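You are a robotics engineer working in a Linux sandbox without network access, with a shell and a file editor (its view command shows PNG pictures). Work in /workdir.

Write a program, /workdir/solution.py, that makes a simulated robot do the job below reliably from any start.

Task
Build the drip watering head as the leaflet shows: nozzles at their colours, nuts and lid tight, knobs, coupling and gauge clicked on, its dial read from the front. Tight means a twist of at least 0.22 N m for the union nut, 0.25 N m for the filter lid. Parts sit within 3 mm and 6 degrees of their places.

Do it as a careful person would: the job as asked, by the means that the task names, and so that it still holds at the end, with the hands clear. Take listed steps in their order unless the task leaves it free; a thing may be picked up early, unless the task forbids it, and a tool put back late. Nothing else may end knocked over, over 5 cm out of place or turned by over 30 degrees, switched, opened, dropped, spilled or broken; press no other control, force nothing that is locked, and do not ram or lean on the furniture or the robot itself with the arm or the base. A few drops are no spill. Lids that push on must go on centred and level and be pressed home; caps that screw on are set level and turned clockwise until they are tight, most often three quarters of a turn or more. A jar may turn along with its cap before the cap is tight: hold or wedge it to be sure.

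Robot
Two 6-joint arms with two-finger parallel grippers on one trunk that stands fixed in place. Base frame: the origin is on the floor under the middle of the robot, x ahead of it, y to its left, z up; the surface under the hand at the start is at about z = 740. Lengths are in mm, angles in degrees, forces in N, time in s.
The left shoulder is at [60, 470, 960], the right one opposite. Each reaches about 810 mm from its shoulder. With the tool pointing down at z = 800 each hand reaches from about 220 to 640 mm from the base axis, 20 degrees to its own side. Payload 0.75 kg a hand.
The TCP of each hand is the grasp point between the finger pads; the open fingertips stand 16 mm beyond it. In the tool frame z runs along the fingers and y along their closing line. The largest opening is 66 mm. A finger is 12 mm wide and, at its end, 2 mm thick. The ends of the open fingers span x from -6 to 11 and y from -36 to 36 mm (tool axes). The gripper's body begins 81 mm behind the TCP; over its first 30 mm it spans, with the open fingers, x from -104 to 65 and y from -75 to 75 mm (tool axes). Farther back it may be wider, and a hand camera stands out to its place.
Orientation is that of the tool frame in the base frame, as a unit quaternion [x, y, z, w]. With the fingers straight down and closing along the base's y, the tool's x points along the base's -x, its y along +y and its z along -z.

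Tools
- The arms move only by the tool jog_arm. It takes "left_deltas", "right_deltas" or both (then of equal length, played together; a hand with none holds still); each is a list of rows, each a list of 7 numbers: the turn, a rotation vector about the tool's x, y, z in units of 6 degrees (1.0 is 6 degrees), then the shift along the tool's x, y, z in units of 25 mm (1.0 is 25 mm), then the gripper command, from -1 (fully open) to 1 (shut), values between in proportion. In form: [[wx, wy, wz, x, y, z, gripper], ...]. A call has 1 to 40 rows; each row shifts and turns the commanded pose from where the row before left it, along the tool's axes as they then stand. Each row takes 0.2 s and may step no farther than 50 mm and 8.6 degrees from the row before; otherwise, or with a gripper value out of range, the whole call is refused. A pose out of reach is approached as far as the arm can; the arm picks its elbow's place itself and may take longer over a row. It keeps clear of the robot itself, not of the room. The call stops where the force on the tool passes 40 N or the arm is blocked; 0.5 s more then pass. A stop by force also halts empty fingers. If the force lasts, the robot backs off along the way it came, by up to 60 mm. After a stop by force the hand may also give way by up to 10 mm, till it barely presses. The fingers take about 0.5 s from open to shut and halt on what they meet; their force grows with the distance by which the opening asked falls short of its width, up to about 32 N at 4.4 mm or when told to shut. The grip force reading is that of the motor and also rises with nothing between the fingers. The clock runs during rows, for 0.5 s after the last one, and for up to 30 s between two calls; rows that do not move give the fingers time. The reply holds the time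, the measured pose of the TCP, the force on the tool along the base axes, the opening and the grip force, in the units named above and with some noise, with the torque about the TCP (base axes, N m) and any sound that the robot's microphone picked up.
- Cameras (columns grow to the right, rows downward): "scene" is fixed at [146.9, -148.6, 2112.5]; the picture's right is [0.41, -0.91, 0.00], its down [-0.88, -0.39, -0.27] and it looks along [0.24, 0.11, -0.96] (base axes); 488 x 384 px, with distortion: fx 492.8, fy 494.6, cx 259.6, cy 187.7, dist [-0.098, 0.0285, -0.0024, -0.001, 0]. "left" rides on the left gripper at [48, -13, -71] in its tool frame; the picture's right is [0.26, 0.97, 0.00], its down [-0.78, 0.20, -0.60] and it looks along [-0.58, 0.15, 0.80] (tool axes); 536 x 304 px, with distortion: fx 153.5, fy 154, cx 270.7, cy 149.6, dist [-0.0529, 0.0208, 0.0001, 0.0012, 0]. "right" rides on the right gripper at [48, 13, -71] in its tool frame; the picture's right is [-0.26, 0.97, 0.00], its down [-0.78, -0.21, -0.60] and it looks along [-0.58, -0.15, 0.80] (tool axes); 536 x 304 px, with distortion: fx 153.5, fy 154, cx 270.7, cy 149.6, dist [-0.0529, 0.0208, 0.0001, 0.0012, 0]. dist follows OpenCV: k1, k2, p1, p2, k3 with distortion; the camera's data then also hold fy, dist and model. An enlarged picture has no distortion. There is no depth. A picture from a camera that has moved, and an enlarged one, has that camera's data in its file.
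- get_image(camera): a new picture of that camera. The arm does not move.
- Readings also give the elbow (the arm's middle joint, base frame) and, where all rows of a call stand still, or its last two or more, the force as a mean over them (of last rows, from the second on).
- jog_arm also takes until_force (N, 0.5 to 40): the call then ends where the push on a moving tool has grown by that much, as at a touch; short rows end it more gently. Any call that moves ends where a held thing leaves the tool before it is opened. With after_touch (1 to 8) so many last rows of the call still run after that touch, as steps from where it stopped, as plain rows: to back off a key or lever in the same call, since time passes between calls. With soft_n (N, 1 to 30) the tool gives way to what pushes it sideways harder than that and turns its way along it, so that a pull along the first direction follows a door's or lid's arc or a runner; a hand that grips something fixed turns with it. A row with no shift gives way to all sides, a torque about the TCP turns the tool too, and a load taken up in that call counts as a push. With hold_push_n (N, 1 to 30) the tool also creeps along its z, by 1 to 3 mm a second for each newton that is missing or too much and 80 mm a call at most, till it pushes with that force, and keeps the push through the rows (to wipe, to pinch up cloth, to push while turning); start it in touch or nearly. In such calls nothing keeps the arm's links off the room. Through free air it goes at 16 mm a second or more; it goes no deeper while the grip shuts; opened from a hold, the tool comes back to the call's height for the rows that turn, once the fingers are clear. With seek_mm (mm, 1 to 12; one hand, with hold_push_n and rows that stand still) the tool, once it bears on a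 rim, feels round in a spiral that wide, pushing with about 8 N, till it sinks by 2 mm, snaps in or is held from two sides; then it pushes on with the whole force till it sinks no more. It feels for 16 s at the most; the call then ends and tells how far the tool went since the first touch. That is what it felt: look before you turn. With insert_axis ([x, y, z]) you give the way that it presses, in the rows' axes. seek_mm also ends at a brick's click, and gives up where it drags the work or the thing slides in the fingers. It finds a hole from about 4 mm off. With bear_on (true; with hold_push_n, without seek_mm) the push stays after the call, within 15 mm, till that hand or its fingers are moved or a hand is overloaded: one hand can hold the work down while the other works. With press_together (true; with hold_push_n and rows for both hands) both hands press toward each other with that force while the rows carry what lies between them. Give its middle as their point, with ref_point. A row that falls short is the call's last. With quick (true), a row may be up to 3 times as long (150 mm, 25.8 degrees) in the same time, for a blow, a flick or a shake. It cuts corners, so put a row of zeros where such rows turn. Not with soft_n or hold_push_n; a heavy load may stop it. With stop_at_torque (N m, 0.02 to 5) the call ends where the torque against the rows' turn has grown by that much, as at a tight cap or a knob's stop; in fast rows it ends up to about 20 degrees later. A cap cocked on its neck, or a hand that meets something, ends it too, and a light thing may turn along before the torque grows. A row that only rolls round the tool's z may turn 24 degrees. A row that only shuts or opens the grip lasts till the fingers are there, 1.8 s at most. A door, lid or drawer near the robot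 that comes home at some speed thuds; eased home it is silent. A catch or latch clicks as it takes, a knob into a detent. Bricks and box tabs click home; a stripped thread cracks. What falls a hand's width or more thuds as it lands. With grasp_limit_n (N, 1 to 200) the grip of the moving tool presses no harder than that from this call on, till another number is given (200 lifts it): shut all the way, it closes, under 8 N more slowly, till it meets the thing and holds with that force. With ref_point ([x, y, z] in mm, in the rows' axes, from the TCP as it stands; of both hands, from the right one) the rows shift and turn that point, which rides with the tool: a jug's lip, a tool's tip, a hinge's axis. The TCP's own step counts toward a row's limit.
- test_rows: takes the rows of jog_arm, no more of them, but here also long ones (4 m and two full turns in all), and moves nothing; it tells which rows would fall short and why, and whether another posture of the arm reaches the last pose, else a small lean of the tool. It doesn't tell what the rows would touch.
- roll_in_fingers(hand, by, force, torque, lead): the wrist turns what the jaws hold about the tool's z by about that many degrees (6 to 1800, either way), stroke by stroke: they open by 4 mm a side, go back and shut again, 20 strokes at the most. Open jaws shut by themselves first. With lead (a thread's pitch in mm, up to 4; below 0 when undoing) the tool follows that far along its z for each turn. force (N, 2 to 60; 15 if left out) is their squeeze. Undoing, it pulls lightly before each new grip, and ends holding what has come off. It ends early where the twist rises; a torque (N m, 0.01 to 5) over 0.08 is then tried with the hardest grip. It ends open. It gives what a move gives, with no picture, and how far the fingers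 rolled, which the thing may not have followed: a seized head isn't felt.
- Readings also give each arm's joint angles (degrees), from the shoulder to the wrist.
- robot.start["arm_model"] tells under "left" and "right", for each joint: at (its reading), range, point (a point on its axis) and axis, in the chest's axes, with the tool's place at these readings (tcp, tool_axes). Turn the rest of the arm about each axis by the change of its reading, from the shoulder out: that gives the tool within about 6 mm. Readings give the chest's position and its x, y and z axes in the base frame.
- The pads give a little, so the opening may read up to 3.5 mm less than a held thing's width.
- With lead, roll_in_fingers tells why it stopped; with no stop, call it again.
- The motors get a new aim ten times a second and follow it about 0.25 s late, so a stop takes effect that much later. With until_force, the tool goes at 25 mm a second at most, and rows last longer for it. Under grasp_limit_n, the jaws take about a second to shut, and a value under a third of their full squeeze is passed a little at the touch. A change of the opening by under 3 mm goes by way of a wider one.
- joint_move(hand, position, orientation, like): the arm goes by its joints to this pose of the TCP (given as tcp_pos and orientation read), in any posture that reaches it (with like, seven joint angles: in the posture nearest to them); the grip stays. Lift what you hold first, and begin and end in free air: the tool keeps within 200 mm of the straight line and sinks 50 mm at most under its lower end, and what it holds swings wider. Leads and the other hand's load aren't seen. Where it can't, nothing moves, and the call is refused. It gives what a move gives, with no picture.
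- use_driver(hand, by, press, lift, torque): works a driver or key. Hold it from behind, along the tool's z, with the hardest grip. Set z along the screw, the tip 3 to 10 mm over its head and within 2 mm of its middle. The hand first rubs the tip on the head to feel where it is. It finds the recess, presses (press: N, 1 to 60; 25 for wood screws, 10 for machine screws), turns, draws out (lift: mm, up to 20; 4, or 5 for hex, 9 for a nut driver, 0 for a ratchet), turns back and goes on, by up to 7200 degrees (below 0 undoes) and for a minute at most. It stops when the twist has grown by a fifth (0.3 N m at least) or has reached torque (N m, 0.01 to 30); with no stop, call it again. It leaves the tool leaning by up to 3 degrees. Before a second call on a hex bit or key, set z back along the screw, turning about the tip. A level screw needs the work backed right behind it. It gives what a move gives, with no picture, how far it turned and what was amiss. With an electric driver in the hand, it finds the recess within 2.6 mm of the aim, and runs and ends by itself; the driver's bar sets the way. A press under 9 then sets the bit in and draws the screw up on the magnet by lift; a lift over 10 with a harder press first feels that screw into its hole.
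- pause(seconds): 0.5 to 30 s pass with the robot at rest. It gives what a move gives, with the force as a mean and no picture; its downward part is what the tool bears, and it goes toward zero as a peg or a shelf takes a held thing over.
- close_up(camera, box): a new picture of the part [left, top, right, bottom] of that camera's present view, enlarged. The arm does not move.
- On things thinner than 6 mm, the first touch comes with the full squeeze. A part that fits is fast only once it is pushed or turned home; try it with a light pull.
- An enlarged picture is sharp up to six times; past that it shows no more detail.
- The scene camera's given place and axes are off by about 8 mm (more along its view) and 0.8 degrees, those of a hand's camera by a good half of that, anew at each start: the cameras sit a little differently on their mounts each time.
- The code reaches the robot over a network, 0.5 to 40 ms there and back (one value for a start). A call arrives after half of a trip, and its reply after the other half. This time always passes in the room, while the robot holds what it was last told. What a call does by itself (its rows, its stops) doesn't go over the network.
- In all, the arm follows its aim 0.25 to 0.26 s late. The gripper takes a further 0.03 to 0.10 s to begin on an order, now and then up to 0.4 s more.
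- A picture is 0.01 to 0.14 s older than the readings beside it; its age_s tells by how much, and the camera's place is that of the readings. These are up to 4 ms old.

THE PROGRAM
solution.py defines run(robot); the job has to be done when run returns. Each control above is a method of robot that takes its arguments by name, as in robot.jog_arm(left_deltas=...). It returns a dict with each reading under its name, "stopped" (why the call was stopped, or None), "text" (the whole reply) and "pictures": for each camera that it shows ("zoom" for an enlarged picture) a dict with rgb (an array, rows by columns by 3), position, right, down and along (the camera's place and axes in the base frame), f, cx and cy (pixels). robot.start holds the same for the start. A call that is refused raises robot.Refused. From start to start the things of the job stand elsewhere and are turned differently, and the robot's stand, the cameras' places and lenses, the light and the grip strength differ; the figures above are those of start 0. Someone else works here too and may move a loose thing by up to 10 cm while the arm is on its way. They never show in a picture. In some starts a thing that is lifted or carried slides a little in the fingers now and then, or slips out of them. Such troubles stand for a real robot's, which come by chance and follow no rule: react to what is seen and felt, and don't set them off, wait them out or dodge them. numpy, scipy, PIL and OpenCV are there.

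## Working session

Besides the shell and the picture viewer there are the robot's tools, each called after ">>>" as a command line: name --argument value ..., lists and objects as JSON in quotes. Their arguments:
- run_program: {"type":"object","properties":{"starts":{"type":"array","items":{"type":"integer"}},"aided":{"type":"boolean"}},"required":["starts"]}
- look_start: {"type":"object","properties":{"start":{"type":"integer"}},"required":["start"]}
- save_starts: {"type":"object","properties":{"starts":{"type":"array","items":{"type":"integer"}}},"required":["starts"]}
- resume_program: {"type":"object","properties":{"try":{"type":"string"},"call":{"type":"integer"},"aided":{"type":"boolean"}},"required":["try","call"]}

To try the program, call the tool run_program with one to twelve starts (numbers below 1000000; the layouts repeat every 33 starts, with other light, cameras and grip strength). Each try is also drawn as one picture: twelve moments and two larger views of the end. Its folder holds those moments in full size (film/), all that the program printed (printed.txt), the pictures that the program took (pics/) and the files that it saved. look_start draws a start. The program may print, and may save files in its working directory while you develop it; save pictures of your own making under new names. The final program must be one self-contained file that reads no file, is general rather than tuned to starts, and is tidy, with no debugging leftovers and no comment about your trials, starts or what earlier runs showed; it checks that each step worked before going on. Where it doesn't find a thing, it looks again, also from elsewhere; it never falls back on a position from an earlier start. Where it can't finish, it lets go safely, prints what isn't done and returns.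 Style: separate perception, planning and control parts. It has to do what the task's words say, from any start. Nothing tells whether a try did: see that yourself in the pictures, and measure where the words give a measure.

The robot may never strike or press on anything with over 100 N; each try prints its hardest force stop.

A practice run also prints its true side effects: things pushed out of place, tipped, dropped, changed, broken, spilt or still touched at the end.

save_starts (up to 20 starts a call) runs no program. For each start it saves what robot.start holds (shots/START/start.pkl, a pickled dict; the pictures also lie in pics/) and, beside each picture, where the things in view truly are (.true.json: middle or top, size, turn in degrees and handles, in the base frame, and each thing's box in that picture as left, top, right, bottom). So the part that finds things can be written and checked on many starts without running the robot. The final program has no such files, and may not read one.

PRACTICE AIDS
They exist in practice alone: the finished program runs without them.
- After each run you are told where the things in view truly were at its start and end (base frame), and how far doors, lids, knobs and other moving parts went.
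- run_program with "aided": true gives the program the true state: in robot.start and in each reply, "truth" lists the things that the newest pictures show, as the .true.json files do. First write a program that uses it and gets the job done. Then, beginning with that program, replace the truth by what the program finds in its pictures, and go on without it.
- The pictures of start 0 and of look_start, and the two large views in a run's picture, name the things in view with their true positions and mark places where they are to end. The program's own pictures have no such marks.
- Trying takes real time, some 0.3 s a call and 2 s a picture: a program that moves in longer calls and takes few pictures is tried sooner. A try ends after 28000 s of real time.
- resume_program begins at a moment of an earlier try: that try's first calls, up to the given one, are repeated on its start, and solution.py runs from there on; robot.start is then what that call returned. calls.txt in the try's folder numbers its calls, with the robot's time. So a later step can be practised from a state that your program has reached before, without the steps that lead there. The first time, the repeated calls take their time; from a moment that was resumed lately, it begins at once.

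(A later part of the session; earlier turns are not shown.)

>>> run_program --starts '[101,107,122,135,139,146,151,157,162,166]' --aided true

```text
start 101: the program ran to its end; ended at 1317 s after 909 calls; force stops 0; side effects: none; picture: runs/032_start101/film.png
truly, at the start (base frame, mm): manifold plate middle [541.0, 46.0, 779.0], turned -97.0 degrees; rubber seal middle [440.0, 400.0, 757.0], turned -90.0 degrees; red nozzle middle [505.0, 330.0, 771.0], turned -90.0 degrees; rubber seal middle [440.0, 330.0, 757.0], turned -90.0 degrees; blue nozzle middle [505.0, 260.0, 771.0], turned -90.0 degrees; rubber seal middle [440.0, 260.0, 757.0], turned -90.0 degrees; yellow nozzle middle [505.0, 400.0, 771.0], turned -90.0 degrees; filter screen middle [580.0, -333.0, 772.0], turned 160.0 degrees; filter gasket middle [449.0, -266.0, 757.0], turned -87.0 degrees; union nut middle [574.0, 422.0, 756.0], turned -45.0 degrees; valve knob middle [643.0, 400.0, 758.0], turned -90.0 degrees; union nut middle [571.0, 344.0, 756.0], turned -156.0 degrees; valve knob middle [643.0, 330.0, 758.0], turned -90.0 degrees; union nut middle [575.0, 255.0, 756.0], turned -90.0 degrees; valve knob middle [643.0, 260.0, 758.0], turned -90.0 degrees; filter lid middle [534.0, -171.0, 763.0], turned -87.0 degrees
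truly, at the end (base frame, mm): manifold plate middle [314.0, 40.0, 779.0], turned -95.0 degrees; rubber seal middle [248.0, -33.0, 788.0], turned -140.0 degrees; red nozzle middle [263.0, 123.0, 814.0], turned -141.0 degrees; blue nozzle middle [256.0, 45.0, 814.0], turned -128.0 degrees; rubber seal middle [264.0, 123.0, 788.0], turned -134.0 degrees; yellow nozzle middle [248.0, -32.0, 814.0], turned -141.0 degrees; filter gasket middle [380.0, 34.0, 804.0], turned -30.0 degrees; union nut middle [249.0, -32.0, 796.0], turned -124.0 degrees; valve knob middle [308.0, -38.0, 798.0], turned -142.0 degrees; union nut middle [256.0, 45.0, 796.0], turned 145.0 degrees; valve knob middle [316.0, 40.0, 798.0], turned -126.0 degrees; union nut middle [263.0, 123.0, 796.0], turned -147.0 degrees; valve knob middle [323.0, 117.0, 798.0], turned -126.0 degrees; filter lid middle [379.0, 34.0, 821.0], turned -67.0 degrees; pressure gauge middle [372.0, -44.0, 802.0], turned -92.0 degrees; parts board middle [535.0, 330.0, 749.0], turned -90.0 degrees

start 107: the program ran to its end; ended at 1699 s after 1201 calls; force stops 0; side effects: none; picture: runs/032_start107/film.png
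truly, at the start (base frame, mm): manifold plate middle [548.0, -61.0, 779.0], turned -86.0 degrees; rubber seal middle [440.0, 300.0, 757.0], turned -90.0 degrees; red nozzle middle [505.0, 230.0, 771.0], turned -90.0 degrees; rubber seal middle [440.0, 230.0, 757.0], turned -90.0 degrees; blue nozzle middle [505.0, 160.0, 771.0], turned -90.0 degrees; rubber seal middle [440.0, 160.0, 757.0], turned -90.0 degrees; yellow nozzle middle [505.0, 300.0, 771.0], turned -90.0 degrees; filter screen middle [688.0, -377.0, 754.0], turned 90.0 degrees; filter gasket middle [443.0, -369.0, 757.0], turned -87.0 degrees; union nut middle [575.0, 305.0, 756.0], turned -90.0 degrees; valve knob middle [643.0, 300.0, 758.0], turned -90.0 degrees; union nut middle [575.0, 230.0, 756.0], turned -90.0 degrees; valve knob middle [643.0, 230.0, 758.0], turned -90.0 degrees; union nut middle [556.0, 143.0, 756.0], turned -61.0 degrees; valve knob middle [643.0, 160.0, 758.0], turned -90.0 degrees; filter lid middle [529.0, -275.0, 763.0], turned -87.0 degrees
truly, at the end (base frame, mm): manifold plate middle [306.0, -58.0, 779.0], turned -88.0 degrees; rubber seal middle [250.0, -137.0, 788.0], turned -97.0 degrees; red nozzle middle [246.0, 19.0, 814.0], turned -132.0 degrees; blue nozzle middle [249.0, -60.0, 814.0], turned -132.0 degrees; rubber seal middle [246.0, 19.0, 788.0], turned -118.0 degrees; yellow nozzle middle [251.0, -138.0, 814.0], turned 106.0 degrees; filter gasket middle [373.0, -57.0, 804.0], turned -62.0 degrees; union nut middle [251.0, -138.0, 796.0], turned -161.0 degrees; valve knob middle [311.0, -136.0, 798.0], turned -149.0 degrees; union nut middle [248.0, -60.0, 796.0], turned -150.0 degrees; valve knob middle [308.0, -58.0, 798.0], turned -134.0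 degrees; union nut middle [246.0, 18.0, 796.0], turned -143.0 degrees; valve knob middle [306.0, 20.0, 798.0], turned -117.0 degrees; filter lid middle [372.0, -56.0, 821.0], turned -116.0 degrees; hose coupling middle [370.0, 22.0, 813.0], turned -39.0 degrees; pressure gauge middle [375.0, -134.0, 802.0], turned -90.0 degrees
Trouble: stopped in row 5 (right hand): the held thing left the tool; the commanded pose is now the measured one
Trouble: the yellow nozzle does not go on

start 122: the program ran to its end; ended at 1444 s after 1002 calls; force stops 0; side effects: none; picture: runs/032_start122/film.png
truly, at the start (base frame, mm): manifold plate middle [525.0, 38.0, 779.0], turned -86.0 degrees; rubber seal middle [430.0, 392.0, 757.0], turned -88.0 degrees; red nozzle middle [498.0, 324.0, 771.0], turned -88.0 degrees; rubber seal middle [433.0, 322.0, 757.0], turned -88.0 degrees; blue nozzle middle [500.0, 254.0, 771.0], turned -88.0 degrees; rubber seal middle [435.0, 252.0, 757.0], turned -88.0 degrees; yellow nozzle middle [495.0, 394.0, 771.0], turned -88.0 degrees; filter screen middle [350.0, 122.0, 764.0], turned -8.0 degrees; filter gasket middle [455.0, -260.0, 757.0], turned -90.0 degrees; union nut middle [565.0, 402.0, 756.0], turned -88.0 degrees; valve knob middle [633.0, 399.0, 758.0], turned -88.0 degrees; union nut middle [583.0, 328.0, 756.0], turned 67.0 degrees; valve knob middle [635.0, 329.0, 758.0], turned -88.0 degrees; union nut middle [570.0, 252.0, 756.0], turned -88.0 degrees; valve knob middle [638.0, 259.0, 758.0], turned -88.0 degrees; filter lid middle [545.0, -170.0, 763.0], turned -90.0 degrees
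truly, at the end (base frame, mm): manifold plate middle [319.0, 31.0, 779.0], turned -85.0 degrees; rubber seal middle [268.0, -52.0, 788.0], turned -141.0 degrees; red nozzle middle [255.0, 104.0, 814.0], turned -130.0 degrees; rubber seal middle [261.0, 26.0, 788.0], turned -131.0 degrees; blue nozzle middle [261.0, 26.0, 814.0], turned -131.0 degrees; rubber seal middle [255.0, 103.0, 788.0], turned -137.0 degrees; yellow nozzle middle [268.0, -52.0, 814.0], turned -144.0 degrees; filter screen middle [385.0, 37.0, 806.0], turned -19.0 degrees; filter gasket middle [385.0, 37.0, 804.0], turned -4.0 degrees; union nut middle [268.0, -52.0, 796.0], turned -158.0 degrees; valve knob middle [327.0, -47.0, 798.0], turned -158.0 degrees; union nut middle [261.0, 26.0, 796.0], turned -24.0 degrees; valve knob middle [321.0, 31.0, 798.0], turned -128.0 degrees; union nut middle [255.0, 104.0, 796.0], turned -139.0 degrees; valve knob middle [315.0, 109.0, 798.0], turned -123.0 degrees; filter lid middle [385.0, 37.0, 821.0], turned -80.0 degrees
Trouble: the filter screen is not seen any more
Trouble: the fingers closed to 0 mm on the filter gasket

start 135: the program ran to its end; ended at 1971 s after 1227 calls; force stops 0; side effects: none; picture: runs/032_start135/film.png
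truly, at the start (base frame, mm): manifold plate middle [506.0, 44.0, 779.0], turned -96.0 degrees; rubber seal middle [440.0, 400.0, 757.0], turned -90.0 degrees; red nozzle middle [505.0, 330.0, 771.0], turned -90.0 degrees; rubber seal middle [440.0, 330.0, 757.0], turned -90.0 degrees; blue nozzle middle [505.0, 260.0, 771.0], turned -90.0 degrees; rubber seal middle [440.0, 260.0, 757.0], turned -90.0 degrees; yellow nozzle middle [505.0, 400.0, 771.0], turned -90.0 degrees; filter screen middle [408.0, -143.0, 772.0], turned -26.0 degrees; filter gasket middle [455.0, -260.0, 757.0], turned -90.0 degrees; union nut middle [575.0, 405.0, 756.0], turned -90.0 degrees; valve knob middle [643.0, 400.0, 758.0], turned -90.0 degrees; union nut middle [575.0, 330.0, 756.0], turned -90.0 degrees; valve knob middle [643.0, 330.0, 758.0], turned -90.0 degrees; union nut middle [575.0, 255.0, 756.0], turned -90.0 degrees; valve knob middle [661.0, 251.0, 758.0], turned 171.0 degrees; filter lid middle [545.0, -170.0, 763.0], turned -90.0 degrees
truly, at the end (base frame, mm): manifold plate middle [319.0, 40.0, 779.0], turned -97.0 degrees; rubber seal middle [251.0, -30.0, 788.0], turned -134.0 degrees; red nozzle middle [271.0, 125.0, 814.0], turned -128.0 degrees; rubber seal middle [263.0, 47.0, 788.0], turned -138.0 degrees; blue nozzle middle [262.0, 47.0, 814.0], turned -128.0 degrees; rubber seal middle [272.0, 124.0, 788.0], turned -119.0 degrees; yellow nozzle middle [252.0, -30.0, 814.0], turned -143.0 degrees; filter screen middle [385.0, 31.0, 806.0], turned -19.0 degrees; filter gasket middle [384.0, 32.0, 804.0], turned -97.0 degrees; union nut middle [252.0, -30.0, 796.0], turned -171.0 degrees; valve knob middle [311.0, -38.0, 798.0], turned -158.0 degrees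; union nut middle [262.0, 47.0, 796.0], turned -154.0 degrees; valve knob middle [321.0, 39.0, 798.0], turned -128.0 degrees; union nut middle [272.0, 124.0, 796.0], turned -123.0 degrees; valve knob middle [331.0, 117.0, 798.0], turned 166.0 degrees; filter lid middle [385.0, 31.0, 821.0], turned -127.0 degrees
Trouble: the hose coupling is not seen any more

start 139: the program ran to its end; ended at 1427 s after 981 calls; force stops 0; side effects: none; picture: runs/032_start139/film.png
truly, at the start (base frame, mm): manifold plate middle [510.0, 101.0, 779.0], turned -166.0 degrees; rubber seal middle [440.0, 450.0, 757.0], turned -90.0 degrees; red nozzle middle [505.0, 380.0, 771.0], turned -90.0 degrees; rubber seal middle [440.0, 380.0, 757.0], turned -90.0 degrees; blue nozzle middle [505.0, 310.0, 771.0], turned -90.0 degrees; rubber seal middle [440.0, 310.0, 757.0], turned -90.0 degrees; yellow nozzle middle [505.0, 450.0, 771.0], turned -90.0 degrees; filter screen middle [624.0, -86.0, 772.0], turned 14.0 degrees; filter gasket middle [448.0, -210.0, 757.0], turned -89.0 degrees; union nut middle [575.0, 455.0, 756.0], turned -90.0 degrees; valve knob middle [643.0, 450.0, 758.0], turned -90.0 degrees; union nut middle [575.0, 380.0, 756.0], turned -90.0 degrees; valve knob middle [662.0, 399.0, 758.0], turned -110.0 degrees; union nut middle [575.0, 305.0, 756.0], turned -90.0 degrees; valve knob middle [658.0, 317.0, 758.0], turned 35.0 degrees; filter lid middle [537.0, -119.0, 763.0], turned -89.0 degrees
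truly, at the end (base frame, mm): manifold plate middle [356.0, 70.0, 779.0], turned -162.0 degrees; rubber seal middle [264.0, 100.0, 788.0], turned -144.0 degrees; red nozzle middle [412.0, 149.0, 814.0], turned -118.0 degrees; rubber seal middle [338.0, 125.0, 788.0], turned -125.0 degrees; blue nozzle middle [338.0, 124.0, 814.0], turned -132.0 degrees; rubber seal middle [413.0, 149.0, 788.0], turned -107.0 degrees; yellow nozzle middle [264.0, 100.0, 814.0], turned -146.0 degrees; filter gasket middle [378.0, 7.0, 804.0], turned -51.0 degrees; union nut middle [264.0, 100.0, 796.0], turned -158.0 degrees; valve knob middle [283.0, 43.0, 798.0], turned -146.0 degrees; union nut middle [338.0, 125.0, 796.0], turned -145.0 degrees; valve knob middle [357.0, 68.0, 798.0], turned -156.0 degrees; union nut middle [412.0, 149.0, 796.0], turned -143.0 degrees; valve knob middle [431.0, 92.0, 798.0], turned 10.0 degrees; filter lid middle [377.0, 7.0, 821.0], turned -139.0 degrees; hose coupling middle [451.0, 32.0, 812.0], turned -73.0 degrees

start 146: the program ran to its end; ended at 1280 s after 925 calls; force stops 0; side effects: none; picture: runs/032_start146/film.png
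truly, at the start (base frame, mm): manifold plate middle [485.0, 40.0, 779.0], turned -165.0 degrees; rubber seal middle [442.0, 392.0, 757.0], turned -91.0 degrees; red nozzle middle [506.0, 321.0, 771.0], turned -91.0 degrees; rubber seal middle [441.0, 322.0, 757.0], turned -91.0 degrees; blue nozzle middle [505.0, 251.0, 771.0], turned -91.0 degrees; rubber seal middle [440.0, 252.0, 757.0], turned -91.0 degrees; yellow nozzle middle [507.0, 391.0, 771.0], turned -91.0 degrees; filter screen middle [445.0, -147.0, 772.0], turned -13.0 degrees; filter gasket middle [417.0, -277.0, 757.0], turned -96.0 degrees; union nut middle [577.0, 395.0, 756.0], turned -91.0 degrees; valve knob middle [645.0, 389.0, 758.0], turned -91.0 degrees; union nut middle [576.0, 320.0, 756.0], turned -91.0 degrees; valve knob middle [632.0, 333.0, 758.0], turned -109.0 degrees; union nut middle [575.0, 245.0, 756.0], turned -91.0 degrees; valve knob middle [643.0, 249.0, 758.0], turned -91.0 degrees; filter lid middle [523.0, -209.0, 763.0], turned 178.0 degrees
truly, at the end (base frame, mm): manifold plate middle [361.0, 14.0, 779.0], turned -165.0 degrees; red nozzle middle [422.0, 90.0, 814.0], turned -121.0 degrees; blue nozzle middle [346.0, 71.0, 814.0], turned -120.0 degrees; rubber seal middle [422.0, 90.0, 788.0], turned -107.0 degrees; yellow nozzle middle [270.0, 51.0, 814.0], turned -139.0 degrees; filter screen middle [377.0, -49.0, 806.0], turned 2.0 degrees; filter gasket middle [377.0, -50.0, 804.0], turned -86.0 degrees; union nut middle [271.0, 51.0, 796.0], turned -147.0 degrees; valve knob middle [286.0, -7.0, 798.0], turned -151.0 degrees; union nut middle [346.0, 70.0, 796.0], turned -149.0 degrees; valve knob middle [361.0, 12.0, 798.0], turned -165.0 degrees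; union nut middle [422.0, 90.0, 796.0], turned 165.0 degrees; valve knob middle [437.0, 32.0, 798.0], turned -120.0 degrees; filter lid middle [377.0, -50.0, 821.0], turned 153.0 degrees; hose coupling middle [453.0, -30.0, 813.0], turned -64.0 degrees; pressure gauge middle [302.0, -69.0, 802.0], turned -166.0 degrees
Trouble: the fingers closed to 0 mm on the filter gasket

start 151: the program ran to its end; ended at 3167 s after 1807 calls; force stops 0; side effects: none; picture: runs/032_start151/film.png
truly, at the start (base frame, mm): manifold plate middle [406.0, -71.0, 779.0], turned -1.0 degrees; rubber seal middle [440.0, 300.0, 757.0], turned -90.0 degrees; red nozzle middle [505.0, 230.0, 771.0], turned -90.0 degrees; rubber seal middle [440.0, 230.0, 757.0], turned -90.0 degrees; blue nozzle middle [505.0, 160.0, 771.0], turned -90.0 degrees; rubber seal middle [440.0, 160.0, 757.0], turned -90.0 degrees; yellow nozzle middle [505.0, 300.0, 771.0], turned -90.0 degrees; filter screen middle [505.0, -212.0, 772.0], turned -86.0 degrees; filter gasket middle [455.0, -360.0, 757.0], turned -90.0 degrees; union nut middle [579.0, 287.0, 756.0], turned -61.0 degrees; valve knob middle [643.0, 300.0, 758.0], turned -90.0 degrees; union nut middle [557.0, 211.0, 756.0], turned -161.0 degrees; valve knob middle [657.0, 227.0, 758.0], turned -58.0 degrees; union nut middle [575.0, 155.0, 756.0], turned -90.0 degrees; valve knob middle [643.0, 160.0, 758.0], turned -90.0 degrees; filter lid middle [545.0, -270.0, 763.0], turned -90.0 degrees
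truly, at the end (base frame, mm): manifold plate middle [320.0, -14.0, 779.0], turned -2.0 degrees; rubber seal middle [440.0, 300.0, 757.0], turned -90.0 degrees; red nozzle middle [505.0, 230.0, 771.0], turned -90.0 degrees; rubber seal middle [440.0, 230.0, 757.0], turned -90.0 degrees; blue nozzle middle [505.0, 160.0, 771.0], turned -90.0 degrees; rubber seal middle [440.0, 160.0, 757.0], turned -90.0 degrees; yellow nozzle middle [505.0, 300.0, 771.0], turned -90.0 degrees; filter gasket middle [321.0, 52.0, 804.0], turned -93.0 degrees; union nut middle [579.0, 287.0, 756.0], turned -61.0 degrees; valve knob middle [320.0, -12.0, 798.0], turned -140.0 degrees; union nut middle [557.0, 211.0, 756.0], turned -161.0 degrees; valve knob middle [267.0, -66.0, 770.0], turned 21.0 degrees; union nut middle [575.0, 155.0, 756.0], turned -90.0 degrees; valve knob middle [242.0, -9.0, 798.0], turned -151.0 degrees; filter lid middle [322.0, 52.0, 821.0], turned -113.0 degrees; hose coupling middle [244.0, 55.0, 812.0], turned -166.0 degrees
Trouble: the fingers closed to 29 mm on the hose coupling
Trouble: the valve knob is not seen in its place
Trouble: no valve knob is to be found
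Trouble: no valve knob is to be found
Trouble: no valve knob is to be found
Trouble: no valve knob is to be found
Trouble: no valve knob is to be found
Trouble: no valve knob is to be found
Trouble: no valve knob is to be found
Trouble: no valve knob is to be found
Trouble: no valve knob is to be found
Trouble: no valve knob is to be found
Not done: valve knob
Not done: rubber seal
Not done: rubber seal
Not done: rubber seal
Not done: red nozzle
Not done: blue nozzle
Not done: yellow nozzle
Not done: union nut
Not done: union nut
Not done: union nut

start 157: the program ran to its end; ended at 1614 s after 1106 calls; force stops 0; side effects: none; picture: runs/032_start157/film.png
truly, at the start (base frame, mm): manifold plate middle [363.0, 45.0, 779.0], turned 98.0 degrees; rubber seal middle [440.0, 400.0, 757.0], turned -90.0 degrees; red nozzle middle [522.0, 347.0, 771.0], turned -162.0 degrees; rubber seal middle [440.0, 330.0, 757.0], turned -90.0 degrees; blue nozzle middle [521.0, 278.0, 771.0], turned 134.0 degrees; rubber seal middle [440.0, 260.0, 757.0], turned -90.0 degrees; yellow nozzle middle [505.0, 400.0, 771.0], turned -90.0 degrees; filter screen middle [643.0, -281.0, 772.0], turned 87.0 degrees; filter gasket middle [455.0, -260.0, 757.0], turned -90.0 degrees; union nut middle [591.0, 391.0, 756.0], turned 80.0 degrees; valve knob middle [643.0, 400.0, 758.0], turned -90.0 degrees; union nut middle [575.0, 330.0, 756.0], turned -90.0 degrees; valve knob middle [657.0, 332.0, 758.0], turned -40.0 degrees; union nut middle [575.0, 255.0, 756.0], turned -90.0 degrees; valve knob middle [643.0, 260.0, 758.0], turned -90.0 degrees; filter lid middle [545.0, -170.0, 763.0], turned -90.0 degrees
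truly, at the end (base frame, mm): manifold plate middle [325.0, 46.0, 779.0], turned 99.0 degrees; rubber seal middle [383.0, 55.0, 788.0], turned -121.0 degrees; red nozzle middle [395.0, -22.0, 814.0], turned 162.0 degrees; rubber seal middle [395.0, -22.0, 788.0], turned -124.0 degrees; blue nozzle middle [382.0, 56.0, 814.0], turned 97.0 degrees; rubber seal middle [370.0, 132.0, 788.0], turned -100.0 degrees; yellow nozzle middle [370.0, 133.0, 814.0], turned -126.0 degrees; filter gasket middle [260.0, 36.0, 804.0], turned -53.0 degrees; union nut middle [370.0, 133.0, 796.0], turned 32.0 degrees; valve knob middle [311.0, 123.0, 798.0], turned -141.0 degrees; union nut middle [382.0, 56.0, 796.0], turned -134.0 degrees; valve knob middle [323.0, 46.0, 798.0], turned -45.0 degrees; union nut middle [395.0, -21.0, 796.0], turned -139.0 degrees; valve knob middle [336.0, -31.0, 798.0], turned -141.0 degrees; filter lid middle [260.0, 36.0, 821.0], turned -53.0 degrees; hose coupling middle [272.0, -41.0, 812.0], turned 123.0 degrees
Trouble: stopped in row 4 (left hand): the held thing left the tool; the commanded pose is now the measured one

start 162: the program ran to its end; ended at 1519 s after 1025 calls; force stops 1, the hardest at 40 N; side effects: none; picture: runs/032_start162/film.png
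truly, at the start (base frame, mm): manifold plate middle [556.0, 52.0, 779.0], turned -88.0 degrees; rubber seal middle [440.0, 400.0, 757.0], turned -90.0 degrees; red nozzle middle [505.0, 330.0, 771.0], turned -90.0 degrees; rubber seal middle [440.0, 330.0, 757.0], turned -90.0 degrees; blue nozzle middle [505.0, 260.0, 771.0], turned -90.0 degrees; rubber seal middle [440.0, 260.0, 757.0], turned -90.0 degrees; yellow nozzle middle [505.0, 400.0, 771.0], turned -90.0 degrees; filter screen middle [370.0, 40.0, 764.0], turned -36.0 degrees; filter gasket middle [455.0, -260.0, 757.0], turned -90.0 degrees; union nut middle [575.0, 405.0, 756.0], turned -90.0 degrees; valve knob middle [643.0, 400.0, 758.0], turned -90.0 degrees; union nut middle [575.0, 330.0, 756.0], turned -90.0 degrees; valve knob middle [643.0, 330.0, 758.0], turned -90.0 degrees; union nut middle [567.0, 276.0, 756.0], turned 94.0 degrees; valve knob middle [650.0, 278.0, 758.0], turned 26.0 degrees; filter lid middle [540.0, -152.0, 763.0], turned -13.0 degrees
truly, at the end (base frame, mm): manifold plate middle [311.0, 56.0, 779.0], turned -89.0 degrees; rubber seal middle [253.0, 55.0, 788.0], turned -126.0 degrees; red nozzle middle [251.0, 133.0, 814.0], turned -134.0 degrees; rubber seal middle [251.0, 132.0, 788.0], turned -126.0 degrees; blue nozzle middle [253.0, 54.0, 814.0], turned -116.0 degrees; rubber seal middle [254.0, -24.0, 788.0], turned 134.0 degrees; yellow nozzle middle [255.0, -23.0, 814.0], turned -151.0 degrees; filter screen middle [377.0, 59.0, 806.0], turned -35.0 degrees; filter gasket middle [377.0, 58.0, 804.0], turned -87.0 degrees; union nut middle [255.0, -23.0, 796.0], turned -180.0 degrees; valve knob middle [315.0, -22.0, 798.0], turned -148.0 degrees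; union nut middle [253.0, 55.0, 796.0], turned -147.0 degrees; valve knob middle [313.0, 56.0, 798.0], turned -119.0 degrees; union nut middle [251.0, 133.0, 796.0], turned 37.0 degrees; valve knob middle [311.0, 134.0, 798.0], turned -33.0 degrees; filter lid middle [377.0, 58.0, 821.0], turned 14.0 degrees
Trouble: stopped in row 1 (left hand): the held thing left the tool; the commanded pose is now the measured one
Trouble: stopped in row 15 (left hand): the held thing left the tool; the commanded pose is now the measured one

start 166: the program ran to its end; ended at 1376 s after 950 calls; force stops 0; side effects: none; picture: runs/032_start166/film.png
truly, at the start (base frame, mm): manifold plate middle [435.0, 94.0, 779.0], turned 166.0 degrees; rubber seal middle [490.0, 450.0, 757.0], turned -90.0 degrees; red nozzle middle [555.0, 380.0, 771.0], turned -90.0 degrees; rubber seal middle [490.0, 380.0, 757.0], turned -90.0 degrees; blue nozzle middle [555.0, 310.0, 771.0], turned -90.0 degrees; rubber seal middle [490.0, 310.0, 757.0], turned -90.0 degrees; filter screen middle [650.0, -81.0, 772.0], turned 143.0 degrees; filter gasket middle [495.0, -221.0, 757.0], turned -86.0 degrees; union nut middle [625.0, 455.0, 756.0], turned -90.0 degrees; valve knob middle [693.0, 450.0, 758.0], turned -90.0 degrees; union nut middle [643.0, 396.0, 756.0], turned -172.0 degrees; valve knob middle [693.0, 380.0, 758.0], turned -90.0 degrees; union nut middle [625.0, 305.0, 756.0], turned -90.0 degrees; valve knob middle [693.0, 310.0, 758.0], turned -90.0 degrees; filter lid middle [578.0, -125.0, 763.0], turned -86.0 degrees; hose coupling middle [585.0, -219.0, 774.0], turned -86.0 degrees
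truly, at the end (base frame, mm): manifold plate middle [357.0, 93.0, 779.0], turned 167.0 degrees; rubber seal middle [294.0, 167.0, 788.0], turned -131.0 degrees; rubber seal middle [370.0, 148.0, 788.0], turned -117.0 degrees; blue nozzle middle [369.0, 149.0, 814.0], turned -118.0 degrees; rubber seal middle [446.0, 131.0, 788.0], turned -109.0 degrees; yellow nozzle middle [293.0, 167.0, 814.0], turned -148.0 degrees; filter gasket middle [341.0, 28.0, 804.0], turned -35.0 degrees; union nut middle [294.0, 167.0, 796.0], turned -161.0 degrees; valve knob middle [280.0, 109.0, 798.0], turned -132.0 degrees; union nut middle [370.0, 149.0, 796.0], turned 131.0 degrees; valve knob middle [432.0, 73.0, 798.0], turned -116.0 degrees; filter lid middle [342.0, 28.0, 821.0], turned -62.0 degrees; pressure gauge middle [266.0, 46.0, 802.0], turned 167.0 degrees; parts board middle [585.0, 380.0, 749.0], turned -90.0 degrees; parts board middle [573.0, -194.0, 749.0], turned -86.0 degrees
```

```bash
cd /workdir; cp -r src src_032; ls; wc -l src/*; ls runs | tail -15
```

```text
__pycache__
build.sh
dev
old
pics
runs
shots
solution.py
src
src_029
src_032
start0
   178 src/10_geometry.py
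   272 src/20_models.py
   174 src/30_vision.py
   261 src/35_finding.py
   106 src/40_calibration.py
   383 src/50_planning.py
   289 src/60_control.py
   197 src/70_lookout.py
   290 src/80_skills.py
   154 src/90_job.py
  2304 total
031_start107
031_start111
031_start115
031_start122
031_start133
032_start101
032_start107
032_start122
032_start135
032_start139
032_start146
032_start151
032_start157
032_start162
032_start166
```

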